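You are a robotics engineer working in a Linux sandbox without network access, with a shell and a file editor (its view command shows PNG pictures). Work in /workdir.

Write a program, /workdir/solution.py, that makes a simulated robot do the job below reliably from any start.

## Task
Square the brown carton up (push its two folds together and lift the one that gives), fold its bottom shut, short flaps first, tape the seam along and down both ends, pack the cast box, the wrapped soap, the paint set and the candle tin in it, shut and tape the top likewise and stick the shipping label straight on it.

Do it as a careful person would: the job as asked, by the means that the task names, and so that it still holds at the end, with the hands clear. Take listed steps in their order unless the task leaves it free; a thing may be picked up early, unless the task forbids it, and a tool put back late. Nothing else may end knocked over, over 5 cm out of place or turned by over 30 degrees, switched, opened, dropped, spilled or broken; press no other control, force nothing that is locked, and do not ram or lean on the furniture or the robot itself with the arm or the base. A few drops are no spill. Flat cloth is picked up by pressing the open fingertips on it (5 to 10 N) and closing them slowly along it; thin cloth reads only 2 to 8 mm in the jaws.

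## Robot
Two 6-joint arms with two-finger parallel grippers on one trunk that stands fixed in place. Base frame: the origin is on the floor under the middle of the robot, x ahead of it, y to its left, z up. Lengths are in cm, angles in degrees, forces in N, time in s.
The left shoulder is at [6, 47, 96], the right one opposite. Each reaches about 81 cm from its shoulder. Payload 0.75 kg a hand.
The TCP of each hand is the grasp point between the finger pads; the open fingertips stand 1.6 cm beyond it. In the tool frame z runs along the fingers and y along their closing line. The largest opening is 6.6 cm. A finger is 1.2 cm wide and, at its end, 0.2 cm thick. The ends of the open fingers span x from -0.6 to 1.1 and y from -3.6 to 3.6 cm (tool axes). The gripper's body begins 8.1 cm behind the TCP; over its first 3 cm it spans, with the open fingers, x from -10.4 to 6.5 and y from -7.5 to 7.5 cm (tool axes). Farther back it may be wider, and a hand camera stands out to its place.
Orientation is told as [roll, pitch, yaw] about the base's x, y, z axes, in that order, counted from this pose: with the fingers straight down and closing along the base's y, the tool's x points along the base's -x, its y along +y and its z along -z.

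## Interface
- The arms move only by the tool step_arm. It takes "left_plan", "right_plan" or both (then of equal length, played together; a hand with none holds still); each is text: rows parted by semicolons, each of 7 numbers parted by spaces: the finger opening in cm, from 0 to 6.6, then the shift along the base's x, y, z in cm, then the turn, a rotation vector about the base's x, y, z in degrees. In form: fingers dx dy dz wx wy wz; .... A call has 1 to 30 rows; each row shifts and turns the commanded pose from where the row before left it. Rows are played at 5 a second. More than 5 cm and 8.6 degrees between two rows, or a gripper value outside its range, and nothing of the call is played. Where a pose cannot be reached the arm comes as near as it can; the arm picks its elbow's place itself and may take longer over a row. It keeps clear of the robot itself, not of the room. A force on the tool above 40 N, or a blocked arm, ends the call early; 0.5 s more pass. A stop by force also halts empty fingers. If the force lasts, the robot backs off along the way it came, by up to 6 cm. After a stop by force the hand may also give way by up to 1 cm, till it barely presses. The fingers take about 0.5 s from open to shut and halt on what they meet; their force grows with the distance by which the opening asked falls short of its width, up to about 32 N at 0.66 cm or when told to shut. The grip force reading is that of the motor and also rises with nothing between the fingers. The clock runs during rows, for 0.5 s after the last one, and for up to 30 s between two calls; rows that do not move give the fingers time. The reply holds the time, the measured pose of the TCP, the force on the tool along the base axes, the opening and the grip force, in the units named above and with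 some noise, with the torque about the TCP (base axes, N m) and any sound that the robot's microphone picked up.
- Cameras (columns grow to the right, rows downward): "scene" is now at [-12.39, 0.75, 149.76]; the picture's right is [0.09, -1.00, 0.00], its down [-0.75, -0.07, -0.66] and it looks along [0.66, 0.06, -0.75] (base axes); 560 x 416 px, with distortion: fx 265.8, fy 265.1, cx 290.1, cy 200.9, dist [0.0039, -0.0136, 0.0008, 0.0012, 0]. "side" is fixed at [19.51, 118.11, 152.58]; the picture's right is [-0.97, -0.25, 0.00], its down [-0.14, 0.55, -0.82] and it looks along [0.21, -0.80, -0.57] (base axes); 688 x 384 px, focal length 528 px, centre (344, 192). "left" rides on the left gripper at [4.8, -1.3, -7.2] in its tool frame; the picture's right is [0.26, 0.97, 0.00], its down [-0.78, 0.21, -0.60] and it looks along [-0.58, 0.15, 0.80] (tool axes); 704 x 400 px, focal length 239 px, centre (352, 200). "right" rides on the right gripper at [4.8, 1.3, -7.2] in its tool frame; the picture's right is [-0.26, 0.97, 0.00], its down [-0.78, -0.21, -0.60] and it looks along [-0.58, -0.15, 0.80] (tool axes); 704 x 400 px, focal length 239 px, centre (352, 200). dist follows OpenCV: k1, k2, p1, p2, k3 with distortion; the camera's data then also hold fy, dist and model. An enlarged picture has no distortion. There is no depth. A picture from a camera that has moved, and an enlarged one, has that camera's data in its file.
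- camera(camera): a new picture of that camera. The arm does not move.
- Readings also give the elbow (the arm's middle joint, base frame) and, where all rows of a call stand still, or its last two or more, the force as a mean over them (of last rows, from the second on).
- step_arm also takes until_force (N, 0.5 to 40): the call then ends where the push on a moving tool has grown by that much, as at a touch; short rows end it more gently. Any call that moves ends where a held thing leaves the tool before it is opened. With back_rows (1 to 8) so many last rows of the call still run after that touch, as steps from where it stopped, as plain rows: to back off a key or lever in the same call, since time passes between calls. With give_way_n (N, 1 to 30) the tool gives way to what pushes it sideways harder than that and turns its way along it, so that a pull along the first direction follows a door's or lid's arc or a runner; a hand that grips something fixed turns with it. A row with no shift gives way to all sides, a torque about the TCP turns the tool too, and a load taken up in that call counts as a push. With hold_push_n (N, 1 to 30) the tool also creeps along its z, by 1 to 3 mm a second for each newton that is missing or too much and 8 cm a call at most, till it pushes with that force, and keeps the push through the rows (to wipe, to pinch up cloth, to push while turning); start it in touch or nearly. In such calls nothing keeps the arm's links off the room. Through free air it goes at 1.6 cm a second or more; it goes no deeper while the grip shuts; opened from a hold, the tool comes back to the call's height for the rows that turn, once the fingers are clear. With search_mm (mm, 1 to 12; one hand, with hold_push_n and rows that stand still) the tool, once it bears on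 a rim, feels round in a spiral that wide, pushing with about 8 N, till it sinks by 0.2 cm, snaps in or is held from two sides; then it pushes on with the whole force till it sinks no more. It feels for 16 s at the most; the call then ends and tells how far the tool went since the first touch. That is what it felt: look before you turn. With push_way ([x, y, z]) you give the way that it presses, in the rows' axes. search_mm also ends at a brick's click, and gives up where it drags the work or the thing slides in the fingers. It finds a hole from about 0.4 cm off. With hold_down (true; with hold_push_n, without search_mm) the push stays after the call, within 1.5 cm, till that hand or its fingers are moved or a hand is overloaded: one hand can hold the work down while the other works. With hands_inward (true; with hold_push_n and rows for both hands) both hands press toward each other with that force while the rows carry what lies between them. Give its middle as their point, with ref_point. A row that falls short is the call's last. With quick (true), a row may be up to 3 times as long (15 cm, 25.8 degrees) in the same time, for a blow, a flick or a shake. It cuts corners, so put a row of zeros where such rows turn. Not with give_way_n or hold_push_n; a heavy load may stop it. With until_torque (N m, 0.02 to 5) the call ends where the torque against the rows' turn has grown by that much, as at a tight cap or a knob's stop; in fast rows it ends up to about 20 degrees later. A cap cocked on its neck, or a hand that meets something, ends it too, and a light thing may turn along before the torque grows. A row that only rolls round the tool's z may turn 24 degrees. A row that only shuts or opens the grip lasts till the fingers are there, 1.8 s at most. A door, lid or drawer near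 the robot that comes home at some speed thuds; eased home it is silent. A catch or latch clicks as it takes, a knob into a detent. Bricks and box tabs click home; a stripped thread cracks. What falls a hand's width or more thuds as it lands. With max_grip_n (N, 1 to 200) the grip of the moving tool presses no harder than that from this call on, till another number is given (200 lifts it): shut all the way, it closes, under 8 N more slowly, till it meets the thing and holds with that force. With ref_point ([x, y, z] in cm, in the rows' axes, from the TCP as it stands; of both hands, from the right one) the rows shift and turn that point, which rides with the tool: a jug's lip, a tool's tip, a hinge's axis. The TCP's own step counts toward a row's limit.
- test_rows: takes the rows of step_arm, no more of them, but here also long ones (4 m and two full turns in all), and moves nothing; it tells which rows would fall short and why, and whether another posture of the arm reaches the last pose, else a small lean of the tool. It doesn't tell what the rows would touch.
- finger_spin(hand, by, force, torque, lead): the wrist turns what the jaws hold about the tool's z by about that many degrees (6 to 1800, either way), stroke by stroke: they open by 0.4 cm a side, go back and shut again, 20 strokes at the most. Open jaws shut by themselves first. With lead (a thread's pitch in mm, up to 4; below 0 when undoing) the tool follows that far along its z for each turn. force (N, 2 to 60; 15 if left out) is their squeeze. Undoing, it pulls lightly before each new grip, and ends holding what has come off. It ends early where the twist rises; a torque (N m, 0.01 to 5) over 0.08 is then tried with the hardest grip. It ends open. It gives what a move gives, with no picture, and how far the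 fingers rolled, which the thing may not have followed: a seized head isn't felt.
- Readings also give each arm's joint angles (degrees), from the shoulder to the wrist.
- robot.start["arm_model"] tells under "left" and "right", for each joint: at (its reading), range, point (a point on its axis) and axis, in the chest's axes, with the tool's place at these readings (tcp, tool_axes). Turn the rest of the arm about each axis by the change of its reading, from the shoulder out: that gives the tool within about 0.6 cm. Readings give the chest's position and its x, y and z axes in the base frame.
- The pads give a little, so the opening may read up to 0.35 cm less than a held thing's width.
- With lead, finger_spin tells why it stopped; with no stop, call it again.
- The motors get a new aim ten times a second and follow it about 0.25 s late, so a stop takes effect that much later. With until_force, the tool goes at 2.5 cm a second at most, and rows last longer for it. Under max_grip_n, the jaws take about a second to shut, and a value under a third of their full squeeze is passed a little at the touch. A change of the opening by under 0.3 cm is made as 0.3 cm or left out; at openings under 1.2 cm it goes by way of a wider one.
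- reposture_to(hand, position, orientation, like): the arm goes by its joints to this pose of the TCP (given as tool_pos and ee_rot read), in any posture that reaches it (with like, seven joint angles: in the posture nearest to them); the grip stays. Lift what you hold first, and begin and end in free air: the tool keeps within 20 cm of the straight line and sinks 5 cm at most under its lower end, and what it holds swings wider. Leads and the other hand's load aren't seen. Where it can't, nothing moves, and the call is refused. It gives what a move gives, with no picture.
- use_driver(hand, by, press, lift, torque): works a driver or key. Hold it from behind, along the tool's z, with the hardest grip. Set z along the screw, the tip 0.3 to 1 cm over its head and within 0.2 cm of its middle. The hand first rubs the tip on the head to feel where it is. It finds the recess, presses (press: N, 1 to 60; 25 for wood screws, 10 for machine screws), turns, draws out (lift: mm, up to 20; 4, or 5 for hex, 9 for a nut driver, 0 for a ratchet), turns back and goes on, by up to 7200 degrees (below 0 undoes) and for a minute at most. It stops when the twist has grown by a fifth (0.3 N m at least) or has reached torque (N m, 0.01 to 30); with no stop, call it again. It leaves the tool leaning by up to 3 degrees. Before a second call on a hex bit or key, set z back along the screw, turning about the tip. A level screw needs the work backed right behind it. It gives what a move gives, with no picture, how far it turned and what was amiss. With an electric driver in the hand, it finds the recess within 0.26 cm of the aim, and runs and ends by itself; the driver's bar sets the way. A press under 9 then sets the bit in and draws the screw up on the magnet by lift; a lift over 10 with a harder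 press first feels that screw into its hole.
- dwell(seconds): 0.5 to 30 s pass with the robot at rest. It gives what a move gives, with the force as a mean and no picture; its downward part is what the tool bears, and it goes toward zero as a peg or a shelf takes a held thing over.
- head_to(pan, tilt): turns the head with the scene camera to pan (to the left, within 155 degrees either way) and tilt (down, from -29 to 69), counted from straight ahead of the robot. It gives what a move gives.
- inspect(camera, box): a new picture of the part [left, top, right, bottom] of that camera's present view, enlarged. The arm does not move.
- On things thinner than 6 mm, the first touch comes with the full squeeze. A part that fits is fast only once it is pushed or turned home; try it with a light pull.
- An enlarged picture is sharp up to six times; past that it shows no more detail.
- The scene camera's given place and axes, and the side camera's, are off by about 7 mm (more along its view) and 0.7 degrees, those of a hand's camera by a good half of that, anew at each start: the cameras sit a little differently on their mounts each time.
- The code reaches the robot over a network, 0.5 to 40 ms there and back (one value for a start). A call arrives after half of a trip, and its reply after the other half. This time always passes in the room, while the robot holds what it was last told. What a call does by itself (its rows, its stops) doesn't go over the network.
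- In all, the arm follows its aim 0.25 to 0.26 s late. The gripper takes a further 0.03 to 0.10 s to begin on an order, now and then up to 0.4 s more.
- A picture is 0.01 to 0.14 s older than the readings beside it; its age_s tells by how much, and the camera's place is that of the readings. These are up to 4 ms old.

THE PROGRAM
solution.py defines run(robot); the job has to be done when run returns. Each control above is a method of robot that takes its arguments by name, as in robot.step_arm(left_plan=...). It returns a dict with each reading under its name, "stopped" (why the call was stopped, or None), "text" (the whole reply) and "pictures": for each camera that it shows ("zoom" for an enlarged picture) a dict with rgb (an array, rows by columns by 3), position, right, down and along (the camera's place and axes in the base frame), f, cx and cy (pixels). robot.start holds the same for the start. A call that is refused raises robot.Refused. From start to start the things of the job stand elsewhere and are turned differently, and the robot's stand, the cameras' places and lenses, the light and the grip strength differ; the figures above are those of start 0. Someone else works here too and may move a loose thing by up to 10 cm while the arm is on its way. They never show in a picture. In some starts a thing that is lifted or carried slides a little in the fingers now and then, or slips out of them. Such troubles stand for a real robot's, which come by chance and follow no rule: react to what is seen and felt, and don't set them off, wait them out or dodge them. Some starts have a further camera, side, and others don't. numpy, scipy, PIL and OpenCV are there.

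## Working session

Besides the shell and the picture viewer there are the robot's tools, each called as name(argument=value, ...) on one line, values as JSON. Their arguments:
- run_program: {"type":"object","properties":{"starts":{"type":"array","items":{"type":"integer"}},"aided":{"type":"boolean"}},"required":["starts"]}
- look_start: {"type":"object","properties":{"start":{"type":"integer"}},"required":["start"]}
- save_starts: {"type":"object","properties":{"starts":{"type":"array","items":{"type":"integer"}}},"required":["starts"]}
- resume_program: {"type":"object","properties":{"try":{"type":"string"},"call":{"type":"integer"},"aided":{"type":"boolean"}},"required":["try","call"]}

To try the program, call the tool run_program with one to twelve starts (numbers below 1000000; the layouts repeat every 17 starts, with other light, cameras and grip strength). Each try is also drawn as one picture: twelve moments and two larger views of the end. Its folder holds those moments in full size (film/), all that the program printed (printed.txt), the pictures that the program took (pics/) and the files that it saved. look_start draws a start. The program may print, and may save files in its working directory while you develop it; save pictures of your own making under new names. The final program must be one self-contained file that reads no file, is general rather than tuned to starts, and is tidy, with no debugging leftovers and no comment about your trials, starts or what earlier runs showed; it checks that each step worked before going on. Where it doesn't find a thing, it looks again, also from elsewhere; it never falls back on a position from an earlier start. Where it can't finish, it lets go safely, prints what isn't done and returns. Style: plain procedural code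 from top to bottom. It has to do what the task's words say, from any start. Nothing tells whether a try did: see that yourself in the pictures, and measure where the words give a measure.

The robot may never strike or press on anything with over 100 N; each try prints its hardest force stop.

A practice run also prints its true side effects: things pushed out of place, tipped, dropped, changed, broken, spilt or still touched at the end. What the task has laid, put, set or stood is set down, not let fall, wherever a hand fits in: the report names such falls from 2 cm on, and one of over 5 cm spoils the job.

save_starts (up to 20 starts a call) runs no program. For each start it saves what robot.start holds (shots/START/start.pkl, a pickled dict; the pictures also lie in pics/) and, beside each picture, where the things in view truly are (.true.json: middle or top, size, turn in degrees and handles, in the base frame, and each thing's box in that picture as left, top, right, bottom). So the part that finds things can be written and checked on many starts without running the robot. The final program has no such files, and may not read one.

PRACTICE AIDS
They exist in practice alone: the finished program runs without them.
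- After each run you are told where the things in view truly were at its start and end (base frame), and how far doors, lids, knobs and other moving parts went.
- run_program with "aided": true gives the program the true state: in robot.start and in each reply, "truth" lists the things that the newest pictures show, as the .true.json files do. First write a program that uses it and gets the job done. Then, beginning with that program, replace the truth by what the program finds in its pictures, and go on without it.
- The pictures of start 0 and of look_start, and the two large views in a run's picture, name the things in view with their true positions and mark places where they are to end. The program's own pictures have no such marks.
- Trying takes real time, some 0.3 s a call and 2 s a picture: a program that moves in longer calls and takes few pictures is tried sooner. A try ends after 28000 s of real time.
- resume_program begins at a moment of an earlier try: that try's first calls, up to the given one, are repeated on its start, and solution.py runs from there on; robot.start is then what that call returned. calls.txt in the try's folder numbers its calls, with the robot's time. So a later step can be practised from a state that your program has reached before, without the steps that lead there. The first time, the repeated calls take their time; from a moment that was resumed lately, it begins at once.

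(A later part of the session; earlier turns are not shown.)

run_program(starts=[141,139,146,136], aided=true)

```text
start 141: the program ran to its end; ended at 153 s after 76 calls; force stops 2, the hardest at 40 N; side effects: none; picture: runs/065_start141/film.png
truly, at the start (base frame, cm): brown carton middle [35.5, -2.5, 74.2], turned -90.0 degrees; cast box middle [25.5, 17.5, 75.5], turned -88.0 degrees; brown carton inside top [31.3, -2.5, 81.8], turned -90.0 degrees; wrapped soap middle [36.0, 25.9, 75.3], turned 129.0 degrees; paint set middle [24.5, -37.0, 75.6], turned -88.0 degrees; candle tin middle [30.4, 36.7, 75.8], turned 179.0 degrees; shipping label middle [47.5, 23.0, 81.5], turned -90.0 degrees; brown carton left wall middle [35.5, 1.0, 74.8], turned to 2.0 degrees (shut 90.0, open 0.0); brown carton back wall middle [35.5, -17.5, 75.1], turned to 178.0 degrees (shut 90.0, open 0.0); brown carton front bottom flap middle [26.9, -2.5, 74.2], turned to 0.0 degrees (shut 90.0, open 0.0); brown carton left bottom flap middle [27.3, 1.0, 74.8], turned to 0.0 degrees (shut 90.0, open 0.0); brown carton back bottom flap middle [26.9, -17.5, 75.1], turned to 0.0 degrees (shut 90.0, open 0.0); brown carton front top flap middle [44.1, -2.5, 74.2], turned to 0.0 degrees (shut 90.0, open 0.0); brown carton left top flap middle [43.7, 1.0, 74.8], turned to 0.0 degrees (shut 90.0, open 0.0); brown carton back top flap middle [44.1, -17.5, 75.1], turned to 0.0 degrees (shut 90.0, open 0.0); label feeder middle [50.1, 23.0, 77.7], turned -90.0 degrees
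truly, at the end (base frame, cm): brown carton middle [36.5, -2.0, 74.2], turned -96.0 degrees; cast box middle [25.5, 17.5, 75.5], turned -88.0 degrees; brown carton inside top [32.3, -1.5, 81.8], turned -96.0 degrees; wrapped soap middle [36.0, 25.9, 75.3], turned 129.0 degrees; paint set middle [24.5, -37.0, 75.6], turned -88.0 degrees; candle tin middle [30.4, 36.7, 75.8], turned 179.0 degrees; shipping label middle [47.5, 23.0, 81.5], turned -90.0 degrees; red tape gun middle [42.9, -44.4, 76.9], turned 32.0 degrees
truly, parts that move: brown carton left wall turns from 90 (shut) to 0 (open) degrees: 2 at the start, 2 to 2 on the way, 2 at the end; brown carton back wall turns from 90 (shut) to 0 (open) degrees: 178 at the start, 178 to 178 on the way, 178 at the end; brown carton front bottom flap turns from 90 (shut) to 0 (open) degrees: 0 at the start, 0 to 0 on the way, 0 at the end; brown carton left bottom flap turns from 90 (shut) to 0 (open) degrees: 0 at the start, 0 to 0 on the way, 0 at the end; brown carton back bottom flap turns from 90 (shut) to 0 (open) degrees: 0 at the start, 0 to 0 on the way, 0 at the end; brown carton front top flap turns from 90 (shut) to 0 (open) degrees: 0 at the start, 0 to 0 on the way, 0 at the end; brown carton left top flap turns from 90 (shut) to 0 (open) degrees: 0 at the start, 0 to 0 on the way, 0 at the end; brown carton back top flap turns from 90 (shut) to 0 (open) degrees: 0 at the start, 0 to 0 on the way, 0 at the end

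start 139: the program ran to its end; ended at 104 s after 60 calls; force stops 0; side effects: none; picture: runs/065_start139/film.png
truly, at the start (base frame, cm): brown carton middle [39.5, -15.3, 74.2], turned -64.0 degrees; cast box middle [30.8, 26.5, 75.5], turned 46.0 degrees; brown carton inside top [35.7, -17.2, 81.8], turned -64.0 degrees; wrapped soap middle [28.6, 10.8, 75.3], turned -73.0 degrees; paint set middle [23.4, -33.4, 75.6], turned -103.0 degrees; candle tin middle [41.3, 27.5, 75.8], turned -148.0 degrees; shipping label middle [40.7, 11.0, 81.5], turned -126.0 degrees; brown carton back wall middle [46.0, -28.8, 75.1], turned to 178.0 degrees (shut 90.0, open 0.0); brown carton right wall middle [47.5, -32.0, 74.4], turned to 2.0 degrees (shut 90.0, open 0.0); brown carton back bottom flap middle [38.2, -32.6, 75.1], turned to 0.0 degrees (shut 90.0, open 0.0); brown carton back top flap middle [53.7, -25.1, 75.1], turned to 0.0 degrees (shut 90.0, open 0.0); brown carton right bottom flap middle [40.1, -35.6, 74.4], turned to -0.0 degrees (shut 90.0, open 0.0); brown carton right top flap middle [54.9, -28.4, 74.4], turned to -0.0 degrees (shut 90.0, open 0.0); brown carton left wall middle [37.9, -12.2, 74.8], turned to 2.0 degrees (shut 90.0, open 0.0); brown carton front bottom flap middle [31.7, -19.1, 74.2], turned to 0.0 degrees (shut 90.0, open 0.0); brown carton front top flap middle [47.2, -11.6, 74.2], turned to 0.0 degrees (shut 90.0, open 0.0)
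truly, at the end (base frame, cm): brown carton middle [39.1, -12.8, 74.2], turned -66.0 degrees; cast box middle [30.8, 26.5, 75.5], turned 46.0 degrees; brown carton inside top [35.3, -14.5, 81.8], turned -66.0 degrees; wrapped soap middle [28.6, 10.8, 75.3], turned -73.0 degrees; paint set middle [23.4, -33.4, 75.6], turned -103.0 degrees; candle tin middle [41.3, 27.5, 75.8], turned -148.0 degrees; shipping label middle [40.7, 11.0, 81.5], turned -126.0 degrees; red tape gun middle [45.0, -54.9, 76.9], turned 34.0 degrees; brown carton right bottom flap middle [39.2, -33.0, 74.4], turned to 0.2 degrees (shut 90.0, open 0.0); brown carton back bottom flap middle [37.4, -30.0, 75.1], turned to 0.0 degrees (shut 90.0, open 0.0)
truly, parts that move: brown carton back wall turns from 90 (shut) to 0 (open) degrees: 178 at the start, 178 to 178 on the way, 178 at the end; brown carton right wall turns from 90 (shut) to 0 (open) degrees: 2 at the start, 2 to 2 on the way, 2 at the end; brown carton back bottom flap turns from 90 (shut) to 0 (open) degrees: 0 at the start, 0 to 0 on the way, 0 at the end; brown carton back top flap turns from 90 (shut) to 0 (open) degrees: 0 at the start, 0 to 0 on the way, 0 at the end; brown carton right bottom flap turns from 90 (shut) to 0 (open) degrees: -0 at the start, -0 to 0.2 on the way, 0.2 at the end; brown carton right top flap turns from 90 (shut) to 0 (open) degrees: -0 at the start, -0 to 0.1 on the way, 0.1 at the end; brown carton left wall turns from 90 (shut) to 0 (open) degrees: 2 at the start, 2 to 2 on the way, 2 at the end; brown carton front bottom flap turns from 90 (shut) to 0 (open) degrees: 0 at the start, 0 to 0 on the way, 0 at the end

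start 146: the program ran to its end; ended at 183 s after 84 calls; force stops 2, the hardest at 40 N; side effects: none; picture: runs/065_start146/film.png
truly, at the start (base frame, cm): cast box middle [30.4, 16.9, 75.5], turned -149.0 degrees; brown carton inside top [25.1, -18.1, 81.8], turned -68.0 degrees; wrapped soap middle [34.8, 6.1, 75.3], turned 45.0 degrees; paint set middle [22.0, -46.4, 75.6], turned -85.0 degrees; candle tin middle [38.5, 31.1, 75.8], turned 73.0 degrees; shipping label middle [49.3, 10.4, 81.5], turned -72.0 degrees; brown carton back top flap middle [42.7, -27.1, 75.1], turned to 0.0 degrees (shut 90.0, open 0.0); brown carton back wall middle [34.7, -30.4, 75.1], turned to 178.0 degrees (shut 90.0, open 0.0); brown carton right wall middle [36.0, -33.7, 74.4], turned to 2.0 degrees (shut 90.0, open 0.0); label feeder middle [51.8, 11.2, 77.7], turned -72.0 degrees; brown carton front top flap middle [37.0, -13.2, 74.2], turned to 0.0 degrees (shut 90.0, open 0.0); brown carton back bottom flap middle [26.7, -33.6, 75.1], turned to 0.0 degrees (shut 90.0, open 0.0); brown carton left top flap middle [35.3, -10.1, 74.8], turned to 0.0 degrees (shut 90.0, open 0.0); brown carton right bottom flap middle [28.4, -36.7, 74.4], turned to -0.0 degrees (shut 90.0, open 0.0); brown carton left wall middle [27.7, -13.3, 74.8], turned to 2.0 degrees (shut 90.0, open 0.0); brown carton front bottom flap middle [21.0, -19.8, 74.2], turned to 0.0 degrees (shut 90.0, open 0.0)
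truly, at the end (base frame, cm): brown carton middle [35.1, -15.0, 74.2], turned -73.0 degrees; cast box middle [30.4, 16.9, 75.5], turned -149.0 degrees; brown carton inside top [31.0, -16.2, 81.8], turned -73.0 degrees; wrapped soap middle [34.8, 6.1, 75.3], turned 45.0 degrees; paint set middle [21.1, -46.6, 75.6], turned -76.0 degrees; candle tin middle [38.5, 31.1, 75.8], turned 73.0 degrees; shipping label middle [49.3, 10.4, 81.5], turned -72.0 degrees; red tape gun middle [47.0, -56.5, 76.9], turned 2.0 degrees; brown carton right bottom flap middle [32.5, -35.1, 74.4], turned to 0.2 degrees (shut 90.0, open 0.0); brown carton back bottom flap middle [31.1, -31.9, 75.1], turned to -0.5 degrees (shut 90.0, open 0.0); brown carton right wall middle [40.4, -32.8, 74.4], turned to 2.0 degrees (shut 90.0, open 0.0); brown carton back wall middle [39.4, -29.4, 75.1], turned to 178.0 degrees (shut 90.0, open 0.0)
truly, parts that move: brown carton back top flap turns from 90 (shut) to 0 (open) degrees: 0 at the start, -0.5 to 0 on the way, -0.5 at the end; brown carton back wall turns from 90 (shut) to 0 (open) degrees: 178 at the start, 178 to 178 on the way, 178 at the end; brown carton right wall turns from 90 (shut) to 0 (open) degrees: 2 at the start, 2 to 2 on the way, 2 at the end; brown carton front top flap turns from 90 (shut) to 0 (open) degrees: 0 at the start, 0 to 4.5 on the way, 0 at the end; brown carton back bottom flap turns from 90 (shut) to 0 (open) degrees: 0 at the start, -3.6 to 0 on the way, -0.5 at the end; brown carton left top flap turns from 90 (shut) to 0 (open) degrees: 0 at the start, -3.9 to 0.4 on the way, 0.3 at the end; brown carton right bottom flap turns from 90 (shut) to 0 (open) degrees: -0 at the start, -1.8 to 0.2 on the way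, 0.2 at the end; brown carton left wall turns from 90 (shut) to 0 (open) degrees: 2 at the start, 2 to 2 on the way, 2 at the end

start 136: the program ran to its end; ended at 162 s after 75 calls; force stops 1, the hardest at 40 N; side effects: none; picture: runs/065_start136/film.png
truly, at the start (base frame, cm): brown carton middle [42.9, 10.0, 74.2], turned -78.0 degrees; cast box middle [39.6, 32.8, 75.5], turned -108.0 degrees; brown carton inside top [38.8, 9.1, 81.8], turned -78.0 degrees; wrapped soap middle [47.6, 32.6, 75.3], turned -90.0 degrees; paint set middle [39.3, -26.5, 75.6], turned -86.0 degrees; candle tin middle [38.5, 43.7, 75.8], turned -109.0 degrees; shipping label middle [62.8, 43.6, 81.5], turned -102.0 degrees; brown carton back bottom flap middle [37.5, -6.5, 75.1], turned to 0.0 degrees (shut 90.0, open 0.0); brown carton front bottom flap middle [34.4, 8.2, 74.2], turned to 0.0 degrees (shut 90.0, open 0.0); brown carton left wall middle [42.2, 13.4, 74.8], turned to 2.0 degrees (shut 90.0, open 0.0); brown carton left bottom flap middle [34.1, 11.7, 74.8], turned to 0.0 degrees (shut 90.0, open 0.0); brown carton back wall middle [45.9, -4.7, 75.1], turned to 178.0 degrees (shut 90.0, open 0.0); brown carton left top flap middle [50.3, 15.1, 74.8], turned to 0.0 degrees (shut 90.0, open 0.0); brown carton front top flap middle [51.3, 11.7, 74.2], turned to 0.0 degrees (shut 90.0, open 0.0); brown carton back top flap middle [54.4, -3.0, 75.1], turned to 0.0 degrees (shut 90.0, open 0.0); label feeder middle [65.3, 43.1, 77.7], turned -102.0 degrees
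truly, at the end (base frame, cm): brown carton middle [49.7, 14.4, 74.2], turned -91.0 degrees; cast box middle [39.6, 32.8, 75.5], turned -108.0 degrees; brown carton inside top [45.5, 14.5, 81.8], turned -91.0 degrees; wrapped soap middle [47.5, 33.0, 75.3], turned -86.0 degrees; paint set middle [39.3, -26.5, 75.6], turned -86.0 degrees; candle tin middle [38.5, 43.7, 75.8], turned -109.0 degrees; shipping label middle [62.8, 43.6, 81.5], turned -102.0 degrees; candle jar middle [51.0, -75.5, 77.0], turned -90.0 degrees
truly, parts that move: brown carton back bottom flap turns from 90 (shut) to 0 (open) degrees: 0 at the start, 0 to 0.1 on the way, 0.1 at the end; brown carton front bottom flap turns from 90 (shut) to 0 (open) degrees: 0 at the start, 0 to 0.2 on the way, 0.2 at the end; brown carton left wall turns from 90 (shut) to 0 (open) degrees: 2 at the start, 2 to 103.2 on the way, 23.6 at the end; brown carton left bottom flap turns from 90 (shut) to 0 (open) degrees: 0 at the start, 0 to 0 on the way, 0 at the end; brown carton back wall turns from 90 (shut) to 0 (open) degrees: 178 at the start, 76.8 to 178 on the way, 156.4 at the end; brown carton left top flap turns from 90 (shut) to 0 (open) degrees: 0 at the start, 0 to 0 on the way, 0 at the end; brown carton front top flap turns from 90 (shut) to 0 (open) degrees: 0 at the start, 0 to 0.2 on the way, 0.2 at the end; brown carton back top flap turns from 90 (shut) to 0 (open) degrees: 0 at the start, 0 to 0 on the way, 0 at the end
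```

```bash
cd /workdir && cat > lg <<'E'
#!/bin/bash
# lg [grep -v pattern]: logs of the newest run number
n=$(ls runs | tail -1 | cut -c1-3); for d in runs/${n}_*; do echo "#### $d"; grep -v "${1:-zzzz}" $d/log.txt | cut -c1-${2:-170}; done
E
chmod +x lg; ./lg
```

```text
#### runs/065_start136
  2 == 0 cal  t=1 wall=3
 26 cal [-0.83 -0.56  0.31  0.46 -0.08 -0.22 -1.32 -0.07  0.38  3.13  1.39  1.56 -0.95 -0.06  0.13  2.13  1.46 -0.26] miss 0.05 [0.21 0.22 0.23 0.6 ]
 27 == 1 look  t=36 wall=59
 28 table (np.float64(33.0), np.float64(78.5)) 9.75 None
 29   saw feeder [ 64.86  42.99 -11.88] 0.95 
 29   saw candle tin [38.11 43.55  0.  ] 0.96 err [-0.39 -0.15 -0.  ]
 29   saw wrapped soap [47.18 32.43 90.  ] 1.0 err [-0.42 -0.17  0.  ]
 29   saw cast box [39.11 32.63 71.67] 0.99 err [-0.49 -0.17 -0.33]
 30   saw tape gun [ 60.4  -30.27  49.31] 0.93 
 30   saw paint set [ 38.81 -26.49  93.5 ] 0.91 err [-0.49  0.01 -0.5 ]
 30 == 2 square  t=36 wall=68
 31   flat [44.49  4.97  6.26] 0.93 err [ 1.59 -5.03 -5.74]
 31   chose (array([44.49,  4.97,  6.26]), array([44.49,  4.97,  6.26])) room 0.5
 35 in l [43.8 16.1 74.9] err [ 0.5 -0.   0.7] F [-6.  8. 12.] w 0.0
 35 in r [ 47.8 -20.5  74.4] err [ 0.6 -0.6  0.3] F [-5. -8.  8.] w 6.61
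 35 in fbf=0 kbf=0 lbf=0 rbf=-0 ftf=0 ltf=0 kw=178 lw=2 | [43.7, 8.8, 74.2] -79.0 0
 37 115 l [43.7 15.8 75.2] err [ 0.4 -0.3  1. ] F [ 1. -0. 14.] w 0.0
 37 115 r [45.2 -0.4 86.1] err [ 0.1  0.1 -0.4] F [-7. -6.  1.] w 6.61
 37 115 fbf=0 kbf=0 lbf=0 rbf=-0 ftf=0 ktf=0 ltf=0 kw=178 lw=2 | [43.7, 8.5, 74.2] -79.0 0
 39 150 r [44.5  5.2 80.2] err [ 0.  -0.1 -0.6] F [-7. -7.  1.] w 6.61
 39 150 fbf=0 kbf=0 lbf=0 rbf=-0 ftf=0 ktf=0 ltf=0 kw=178 lw=2 | [43.7, 8.5, 74.2] -79.0 0
 43   tube 2 [43.88  8.64 10.67] err [ 0.18  0.14 -0.33] [2.11 1.32 1.21 1.17 1.13 1.18 1.17]  | [43.7, 8.5, 74.2] -79.0 0
 44   flat [45.34  0.41  9.26] 0.97 err [ 1.64 -8.09 -1.74]
 44   chose (array([43.5 , 10.5 ,  9.26]), array([44.79,  2.6 ,  9.26])) room 0.6
 47 dragged r [47.4 -9.2 74.7] err [ 0.8 -0.5  0.5] F [-6. -9.  6.] w 6.59
 47 dragged fbf=0 kbf=0 lbf=0 rbf=0 ftf=0 ktf=0 kw=178 lw=2 | [41.3, 15.8, 74.6] -75.0 2
 50   flat [44.11 13.39 -6.26] 0.95 err [  2.41  -2.71 -19.26]
 50   chose (array([51.  , 13.5 , -6.26]), array([49.69,  1.57, -6.26])) room 1.2
 53 dragged l [51.5 17.5 74.9] err [ 0.  -0.5  0.7] F [-11.   4.   9.] w 0.0
 53 dragged fbf=0 kbf=0 lbf=0 rbf=0 ftf=0 ktf=0 ltf=0 kw=178 lw=2 | [48.8, 15.4, 74.2] -79.0 0
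 56   flat [48.57 15.25 11.32] 1.0 err [-0.23 -0.15  0.32]
 56   chose (array([43.5 , 12.  , 11.32]), array([45.85,  0.23, 11.32])) room 1.0
 59 dragged l [43.4 16.6 74.8] err [0.7 0.2 0.6] F [ 8. -2.  5.] w 0.0
 59 dragged fbf=0 kbf=0 lbf=0 rbf=0 ftf=0 ktf=0 ltf=0 kw=178 lw=2 | [44.5, 12.2, 74.2] -79.0 0
 62   flat [44.81 12.39  6.26] 0.99 err [ 0.71  0.19 -5.74]
 62   chose (array([44.81, 12.39,  6.26]), array([46.11,  0.47,  6.26])) room 1.2
 66 in l [43.5 24.1 74.1] err [-0.1  0.5 -0.1] F [-5.  8.  5.] w 0.0
 66 in r [ 48.  -13.9  74.4] err [ 0.5 -1.4  0.3] F [-11. -18.  14.] w 6.61
 66 in fbf=0 kbf=0 lbf=0 rbf=0 ftf=0 ktf=0 ltf=0 kw=178 lw=2 | [44.3, 12.3, 74.2] -78.0 0
 69   ! raise_walls<square_up stopped in row 18 (right hand): the force on the tool passed its limit at 40 N (the readin 
 69 115 l [46.7 13.9 74.4] err [0. 0. 0.] F [-2.  7.  7.] w 0.0
 69 115 r [48.2 -7.4 88.4] err [0. 0. 0.] F [5. 3. 1.] w 6.61
 69 115 fbf=0 kbf=0 lbf=0 rbf=0 ftf=0 ktf=0 ltf=0 kw=77 lw=103 | [48.4, 1.2, 74.2] -81.0 0
 71 150 r [45.8  0.4 80.6] err [-0.3 -0.3 -0.2] F [-6. -7.  2.] w 6.61
 71 150 fbf=0 kbf=0 lbf=0 rbf=0 ftf=0 ktf=0 ltf=0 kw=158 lw=22 | [49.7, 14.4, 74.2] -91.0 0
 75   tube 30 [49.15 11.64  0.93] err [-0.55 -2.76  1.93] [1.25 1.63 1.39 1.24 1.19 1.33 1.41]  | [49.7, 14.4, 74.2] -91.0 0
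 75 FAILED Trouble('the carton does not square up')  | [49.7, 14.4, 74.2] -91.0 0
 75 Traceback (most recent call last):
  File "/workdir/dev/spy.py", line 49, in drive
    log('== %d %s  t=%.0f wall=%.0f'%(i,names[i],D.clock,time.time()-t0)); steps[i][1]()
                                                                           ~~~~~~~~~~~^^
  File "solution.py", line 844, in square_up
    raise Trouble("the carton does not square up")
<run_path>.Trouble: the carton does not square up

#### runs/065_start139
  2 == 0 cal  t=1 wall=2
 26 cal [-1.25 -0.08  1.7   0.13  0.61 -0.32  2.08  0.29  0.02 -4.79 -0.01 -1.3   1.64 -0.01  0.52 -4.16 -0.66  0.33] miss 0.12 [0.3  0.33 0.35 0.39]
 27 == 1 look  t=34 wall=56
 28 table (18, np.float64(63.0)) -17.75 [73.7, -17.9, 87.3]
 29   saw feeder [ 42.3    9.66 -36.3 ] 0.91 
 29   saw candle tin [40.84 27.79  0.  ] 0.89 err [-0.46  0.29 -0.  ]
 29   saw wrapped soap [ 28.08  11.   -73.21] 1.0 err [-0.52  0.2  -0.21]
 29   saw cast box [30.29 26.7  45.33] 1.0 err [-0.51  0.2  -0.67]
 30   saw tape gun [ 44.29 -54.85  34.92] 0.94 err [-0.71  0.05  0.92]
 30   saw paint set [ 22.86 -33.42  77.39] 0.96 err [-0.54 -0.02  0.39]
 30 == 2 square  t=34 wall=63
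 31   flat [ 38.82 -15.61  26.19] 1.0 err [-0.68 -0.31  0.19]
 31   chose (array([ 36.  , -12.  ,  26.19]), array([ 41.3 , -22.77,   5.19])) room -0.4
 34 dragged r [ 45.6 -30.3  74.9] err [ 1.  -0.8  0.7] F [ 6. -4.  7.] w 6.55
 34 dragged fbf=-0 kbf=0 rbf=0 ftf=0 ktf=0 rtf=0 kw=178 lw=2 rw=2 | [38.4, -13.3, 74.6] -65.0 2
 37   flat [ 37.67 -13.75  25.74] 1.0 err [-0.63 -0.55  1.74]
 37   chose (array([ 36.  , -12.  ,  25.74]), array([ 41.21, -22.81,   4.74])) room -0.4
 40 dragged r [ 45.5 -30.4  74.9] err [ 1.1 -0.8  0.7] F [10. -3.  8.] w 6.55
 40 dragged fbf=-0 kbf=0 rbf=0 ftf=-0 ktf=0 rtf=0 kw=178 lw=2 rw=2 | [38.2, -13.1, 74.6] -66.0 2
 43   flat [ 37.45 -13.32  23.51] 1.0 err [-0.75 -0.42  0.51]
 43   chose (array([ 37.5 , -12.  ,  23.51]), array([ 42.29, -23.  ,   4.51])) room -0.6
 46 dragged r [ 45.9 -30.6  74.9] err [ 0.6 -0.7  0.7] F [-8. -9. 14.] w 6.47
 46 dragged fbf=0 kbf=0 rbf=0 ftf=-0 ktf=0 rtf=0 kw=178 rw=2 | [38.3, -12.9, 74.6] -67.0 2
 49   flat [ 37.61 -13.32  23.74] 1.0 err [-0.69 -0.52  0.74]
 49   chose (array([ 37.5 , -12.  ,  23.74]), array([ 42.33, -22.98,   4.74])) room -0.7
 52 dragged r [ 46.1 -31.1  74.9] err [ 0.8 -1.3  0.7] F [-12. -16.  21.] w 6.38
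 52 dragged fbf=0 kbf=0 rbf=0 ftf=-0 ktf=0 rtf=0 kw=178 rw=2 | [38.5, -12.8, 74.6] -67.0 2
 55   flat [ 37.95 -13.32  23.43] 1.0 err [-0.55 -0.62  1.43]
 55   chose (array([ 39.  , -10.5 ,  23.43]), array([ 43.77, -21.51,   5.43])) room -0.8
 58 dragged r [ 47.7 -29.5  74.9] err [ 0.9 -1.1  0.7] F [-5. -9. 13.] w 6.5
 58 dragged fbf=0 kbf=0 rbf=0 ftf=-0 ktf=0 rtf=0 kw=178 lw=2 rw=2 | [39.2, -12.8, 74.6] -65.0 2
 60 FAILED Trouble('the carton does not square up') kbf=0 rbf=0 | [39.1, -12.8, 74.2] -66.0 0
 60 Traceback (most recent call last):
  File "/workdir/dev/spy.py", line 49, in drive
    log('== %d %s  t=%.0f wall=%.0f'%(i,names[i],D.clock,time.time()-t0)); steps[i][1]()
                                                                           ~~~~~~~~~~~^^
  File "solution.py", line 844, in square_up
    raise Trouble("the carton does not square up")
<run_path>.Trouble: the carton does not square up

#### runs/065_start141
  2 == 0 cal  t=1 wall=2
 26 cal [-0.33 -0.07 -0.49  0.71  0.09  0.51 -0.18 -0.19  0.22 -0.01 -1.2  -0.59 -0.47 -0.23  0.32  1.41 -1.47  0.58] miss 0.04 [0.08 0.08 0.09 0.11]
 27 == 1 look  t=34 wall=57
 28 table (18, np.float64(63.0)) -10.5 None
 29   saw feeder [50.59 23.2   0.1 ] 0.95 
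 29   saw candle tin [30.79 36.86  0.  ] 0.89 err [0.39 0.16 0.  ]
 29   saw wrapped soap [ 36.35  26.08 -50.46] 1.0 err [0.35 0.18 0.54]
 29   saw cast box [25.8  17.57 92.17] 1.0 err [0.3  0.07 0.17]
 30   saw tape gun [ 43.28 -44.13  32.49] 0.94 err [0.38 0.27 0.49]
 30   saw paint set [ 24.92 -36.8  -87.61] 1.0 err [0.42 0.2  0.39]
 30 == 2 square  t=34 wall=66
 31   flat [36.07 -2.75 -0.15] 1.0 err [ 0.57 -0.25 -0.15]
 31   chose (array([34.5 ,  0.  , -0.15]), array([34.48, -8.  , -0.15])) room 1.2
 34 dragged r [ 35.5 -19.7  75. ] err [ 1.1 -0.2  0.8] F [  0. -10.  16.] w 6.6
 34 dragged fbf=-0 kbf=0 lbf=0 ftf=0 ktf=0 ltf=0 kw=178 lw=2 | [35.2, 0.0, 74.6] -90.0 2
 37   flat [35.6  -0.46 -1.26] 1.0 err [ 0.3  -0.66  1.74]
 37   chose (array([35.6 , -0.46, -1.26]), array([35.51, -4.46, -1.26])) room 1.0
 41   ! raise_walls<square_up stopped in row 7 (right hand): the force on the tool passed its limit at 40 N (the reading 
 41 in l [35.7 11.2 74.2] err [0. 0. 0.] F [-1. -3.  2.] w 0.0
 41 in r [ 35.3 -27.5  74.5] err [0. 0. 0.] F [ 1.  1. -1.] w 6.6
 41 in fbf=0 kbf=0 lbf=0 ftf=0 ktf=0 ltf=0 kw=178 lw=2 | [35.1, -0.4, 74.2] -91.0 0
 44 115 l [36.   7.  74.5] err [0.2 0.3 0.3] F [-1.  1.  9.] w 0.0
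 44 115 r [ 35.3 -10.3  85.9] err [-0.1 -0.3 -0.6] F [-5. -4.  2.] w 6.6
 44 115 fbf=0 kbf=0 lbf=0 ftf=0 ktf=0 ltf=0 kw=178 lw=2 | [35.1, -4.9, 74.2] -92.0 0
 46 150 r [35.4 -4.5 80.1] err [-0.1 -0.3 -0.7] F [-4. -5.  2.] w 6.6
 46 150 fbf=0 kbf=0 lbf=0 ftf=0 ktf=0 ltf=0 kw=178 lw=2 | [35.1, -4.9, 74.2] -92.0 0
 50   tube 2 [36.03 -5.28 -2.8 ] err [ 0.93 -0.38 -0.8 ] [2.2  1.65 1.35 1.28 1.26 1.24 1.24]  | [35.1, -4.9, 74.2] -92.0 0
 51   flat [35.69 -4.75 -2.5 ] 1.0 err [ 0.59  0.15 -0.5 ]
 51   chose (array([36. , -1.5, -2.5]), array([35.83, -5.5 , -2.5 ])) room 1.0
 54 dragged r [ 36.  -21.1  75. ] err [ 0.9 -0.1  0.8] F [ -4. -14.  22.] w 6.6
 54 dragged fbf=0 kbf=0 lbf=0 ftf=0 ktf=0 ltf=0 kw=178 lw=2 | [35.9, -2.1, 74.6] -92.0 2
 57   flat [36.62 -1.89 -3.53] 1.0 err [ 0.52  0.11 -0.53]
 57   chose (array([36.62, -1.89, -3.53]), array([36.37, -5.88, -3.53])) room 0.8
 61   ! raise_walls<square_up stopped in row 7 (right hand): the force on the tool passed its limit at 40 N (the reading 
 61 in l [37.3  9.9 74.2] err [0. 0. 0.] F [ 0. -4.  2.] w 0.0
 61 in r [ 35.3 -28.8  74.5] err [0. 0. 0.] F [2. 3. 1.] w 6.6
 61 in fbf=0 kbf=0 lbf=0 ftf=0 ktf=0 ltf=0 kw=178 lw=2 | [36.1, -2.0, 74.2] -93.0 0
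 64 115 l [37.1  5.6 74.5] err [0.1 0.3 0.3] F [-1.  0.  9.] w 0.0
 64 115 r [ 35.9 -11.8  85.9] err [-0.1 -0.4 -0.6] F [-4. -3. -0.] w 6.6
 64 115 fbf=0 kbf=0 lbf=0 ftf=0 ktf=0 ltf=0 kw=178 lw=2 | [35.9, -6.3, 74.2] -94.0 0
 66 150 r [36.2 -6.1 80.1] err [-0.2 -0.5 -0.7] F [-4. -5.  2.] w 6.6
 66 150 fbf=0 kbf=0 lbf=0 ftf=0 ktf=0 ltf=0 kw=178 lw=2 | [35.9, -6.3, 74.2] -94.0 0
 70   tube 2 [36.77 -7.73 -4.42] err [ 0.87 -1.43 -0.42] [2.09 1.64 1.4  1.32 1.28 1.24 1.24]  | [35.9, -6.3, 74.2] -94.0 0
 71   flat [36.44 -6.18 -4.03] 1.0 err [ 0.54  0.12 -0.03]
 71   chose (array([36.  , -1.5 , -4.03]), array([35.72, -5.49, -4.03])) room 1.0
 74 dragged r [ 35.5 -21.1  75. ] err [ 0.9 -0.2  0.8] F [ -2. -12.  20.] w 6.6
 74 dragged fbf=0 kbf=0 lbf=0 ftf=0 ktf=0 ltf=0 kw=178 lw=2 | [36.3, -2.1, 74.6] -93.0 2
 76 FAILED Trouble('the carton does not square up')  | [36.5, -2.0, 74.2] -96.0 0
 76 Traceback (most recent call last):
  File "/workdir/dev/spy.py", line 49, in drive
    log('== %d %s  t=%.0f wall=%.0f'%(i,names[i],D.clock,time.time()-t0)); steps[i][1]()
                                                                           ~~~~~~~~~~~^^
  File "solution.py", line 844, in square_up
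    raise Trouble("the carton does not square up")
<run_path>.Trouble: the carton does not square up

#### runs/065_start146
  2 == 0 cal  t=1 wall=2
 26 cal [-0.58  0.39  0.35  0.45 -0.19 -0.07  0.58  0.1  -0.58  0.42 -0.12 -2.71  0.24 -0.11  0.24 -2.35  1.99  2.16] miss 0.04 [0.07 0.08 0.09 0.09]
 27 == 1 look  t=35 wall=59
 28 table (18, np.float64(58.0)) -21.5 [69.1, -23.7, 87.3]
 29   saw feeder [51.76 10.74 17.56] 0.95 
 29   saw candle tin [38.7  30.83  0.  ] 0.93 err [ 0.2  -0.27 -0.  ]
 29   saw wrapped soap [34.55  5.71 44.51] 0.99 err [-0.25 -0.39 -0.49]
 29   saw cast box [30.35 16.57 30.  ] 1.0 err [-0.05 -0.33 -1.  ]
 30   saw tape gun [ 44.99 -57.19  13.52] 0.95 err [-0.91 -0.49 -0.48]
 30   saw paint set [ 21.12 -46.65 -87.02] 0.68 err [-0.88 -0.25 -2.02]
 30 == 2 square  t=35 wall=66
 31   flat [ 33.   -20.26  -3.03] 0.94 err [  4.    -3.76 -25.03]
 31   chose (array([ 33.  , -20.26,  -3.03]), array([ 32.79, -24.26,  -3.03])) room 0.6
 35 in l [33.9 -9.6 75.2] err [ 0.3 -0.5  1. ] F [-6. 12.  8.] w 0.0
 35 in r [ 32.1 -45.4  74.5] err [ 0.4 -0.2  0.4] F [ 3. -3.  1.] w 6.59
 35 in fbf=0 kbf=0 lbf=0 rbf=-0 ftf=0 ltf=0 kw=178 lw=2 rw=2 | [28.7, -17.5, 74.2] -71.0 0
 37 115 l [ 33.7 -13.7  75.5] err [ 0.3 -0.6  1.3] F [ 3. -4.  6.] w 0.0
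 37 115 r [ 32.5 -30.   86.4] err [-0.  -0.3 -0.1] F [-5. -1.  2.] w 6.6
 37 115 fbf=0 kbf=0 lbf=0 ftf=0 ktf=0 ltf=0 kw=178 lw=2 rw=2 | [28.9, -21.7, 74.2] -71.0 0
 39 150 r [ 33.  -24.2  80.8] err [ 0.2 -0.2 -0. ] F [-4. -2.  3.] w 6.6
 39 150 fbf=0 kbf=0 lbf=0 ftf=0 ktf=0 ltf=0 kw=178 lw=2 rw=2 | [28.9, -21.7, 74.2] -71.0 0
 43   tube 2 [ 29.09 -22.58  17.16] err [ 0.19 -0.88 -1.84] [1.52 1.2  1.23 1.22 1.15 1.14 1.12] fbf=0 kbf=0 rbf=-0 ktf=0 kw=178 rw=2 | [28.9, -21.7, 74.2] -71.0 0
 44   flat [ 33.14 -23.5   -5.86] 0.93 err [  4.24  -1.8  -24.86]
 44   chose (array([ 37.5 , -12.  ,  -5.86]), array([ 36.68, -19.96,  -5.86])) room 0.5
 47   ! drag_flat_carton<square_up stopped in row 4 (right hand): the force on the tool passed its limit at 40 N (the reading 
 47 dragged r [ 31.7 -42.3  74.9] err [0. 0. 0.] F [0. 2. 8.] w 6.55
 47 dragged fbf=0 kbf=0 rbf=0 ftf=-0 ktf=0 kw=178 lw=2 rw=2 | [29.4, -21.2, 74.6] -70.0 2
 50   flat [ 33.   -24.98  -3.64] 0.95 err [  3.6   -3.78 -22.64]
 50   chose (array([ 33.  , -24.98,  -3.64]), array([ 33.  , -24.98,  -3.64])) room -0.1
 55   ! raise_walls<square_up  ['left hand out of reach, approached as far as the arm can: row 9 (row 9: joint 2 at its end (1 is at the shoulder); short by 0.3 cm and 0.
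 55 in l [ 34.  -13.9  75.2] err [0. 0. 0.] F [-7. 13.  7.] w 0.0
 55 in r [ 31.7 -50.1  74.4] err [0. 0. 0.] F [ 3. -4. -1.] w 6.59
 55 in kbf=0 lbf=0 rbf=0 ftf=0 ltf=0 kw=178 lw=2 rw=2 | [29.3, -22.1, 74.2] -73.0 0
 56   ! raise_walls<square_up  ['left hand out of reach, approached as far as the arm can: row 1 (row 1: joint 2 at its end (1 is at the shoulder); short by 0.6 cm and 1.
 57   ! raise_walls<square_up stopped in row 11 (right hand): the force on the tool passed its limit at 40 N (the readin 
 57 115 l [ 35.3 -13.   75.7] err [0. 0. 0.] F [-2.  4.  5.] w 0.0
 57 115 r [ 31.9 -47.5  81.1] err [0. 0. 0.] F [-2.  0.  1.] w 6.6
 57 115 fbf=-1 kbf=-4 lbf=1 rbf=-2 ftf=4 ltf=-4 kw=178 lw=2 rw=2 | [30.2, -20.4, 76.2] -76.0 10
 60 150 r [ 32.9 -24.9  80.4] err [-0.2 -0.2 -0.4] F [-5. -2.  2.] w 6.6
 60 150 fbf=-0 kbf=-1 lbf=0 ftf=1 ktf=-0 ltf=-0 kw=178 lw=2 rw=2 | [30.0, -20.0, 74.2] -76.0 0
 64   tube 2 [ 29.98 -20.42  12.83] err [-0.02 -0.42 -1.17] [2.01 1.38 1.29 1.21 1.16 1.14 1.15] kbf=-1 rbf=-0 ktf=-0 kw=178 rw=2 | [30.0, -20.0, 74.2] -76.0 0
 65   flat [ 33.   -24.26  -1.77] 0.96 err [  3.    -4.26 -15.77]
 65   chose (array([ 33.  , -24.26,  -1.77]), array([ 33.  , -24.26,  -1.77])) room -0.1
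 70 in l [ 33.7 -13.3  75.1] err [ 0.3 -0.3  1. ] F [-7. 14.  7.] w 0.0
 70 in r [ 32.6 -49.7  74.6] err [ 0.3 -0.4  0.5] F [ 0. -6.  7.] w 6.6
 70 in fbf=-0 kbf=-1 lbf=0 rbf=-0 ftf=0 ltf=0 kw=178 lw=2 rw=2 | [30.3, -21.3, 74.2] -77.0 0
 72 115 l [ 33.5 -13.5  75.4] err [ 0.2 -0.5  1.2] F [ 2. -4.  7.] w 0.0
 72 115 r [ 32.7 -30.1  86.3] err [-0.2 -0.3 -0.2] F [-1. -1.  1.] w 6.6
 72 115 fbf=-0 kbf=-1 lbf=0 ftf=0 ktf=-0 ltf=0 kw=178 lw=2 rw=2 | [30.2, -21.6, 74.2] -77.0 0
 74 150 r [ 33.1 -24.3  80.7] err [ 0.1 -0.4 -0.1] F [-4. -2.  3.] w 6.6
 74 150 fbf=-0 kbf=-1 lbf=0 ftf=0 ktf=-0 ltf=0 kw=178 lw=2 rw=2 | [30.2, -21.6, 74.2] -77.0 0
 78   tube 2 [ 30.19 -21.96  12.11] err [-0.01 -0.36 -0.89] [2.   1.34 1.27 1.21 1.16 1.14 1.14] kbf=-1 rbf=-0 ktf=-0 kw=178 rw=2 | [30.2, -21.6, 74.2] -77.0 0
 79   flat [ 33.2  -22.5   -0.36] 0.95 err [  3.    -0.9  -13.36]
 79   chose (array([ 39.  , -15.  ,  -0.36]), array([ 38.98, -19.  ,  -0.36])) room 0.5
 82 dragged r [ 39.6 -34.8  74.9] err [ 0.8 -0.3  0.7] F [-8. -9. 21.] w 6.6
 82 dragged fbf=0 kbf=-0 rbf=0 ftf=0 ktf=-0 kw=178 lw=2 rw=2 | [34.9, -15.4, 74.6] -71.0 2
 84 FAILED Trouble('the carton does not square up') kbf=-0 rbf=0 kw=178 rw=2 | [35.1, -15.0, 74.2] -73.0 0
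 84 Traceback (most recent call last):
  File "/workdir/dev/spy.py", line 49, in drive
    log('== %d %s  t=%.0f wall=%.0f'%(i,names[i],D.clock,time.time()-t0)); steps[i][1]()
                                                                           ~~~~~~~~~~~^^
  File "solution.py", line 844, in square_up
    raise Trouble("the carton does not square up")
<run_path>.Trouble: the carton does not square up
```

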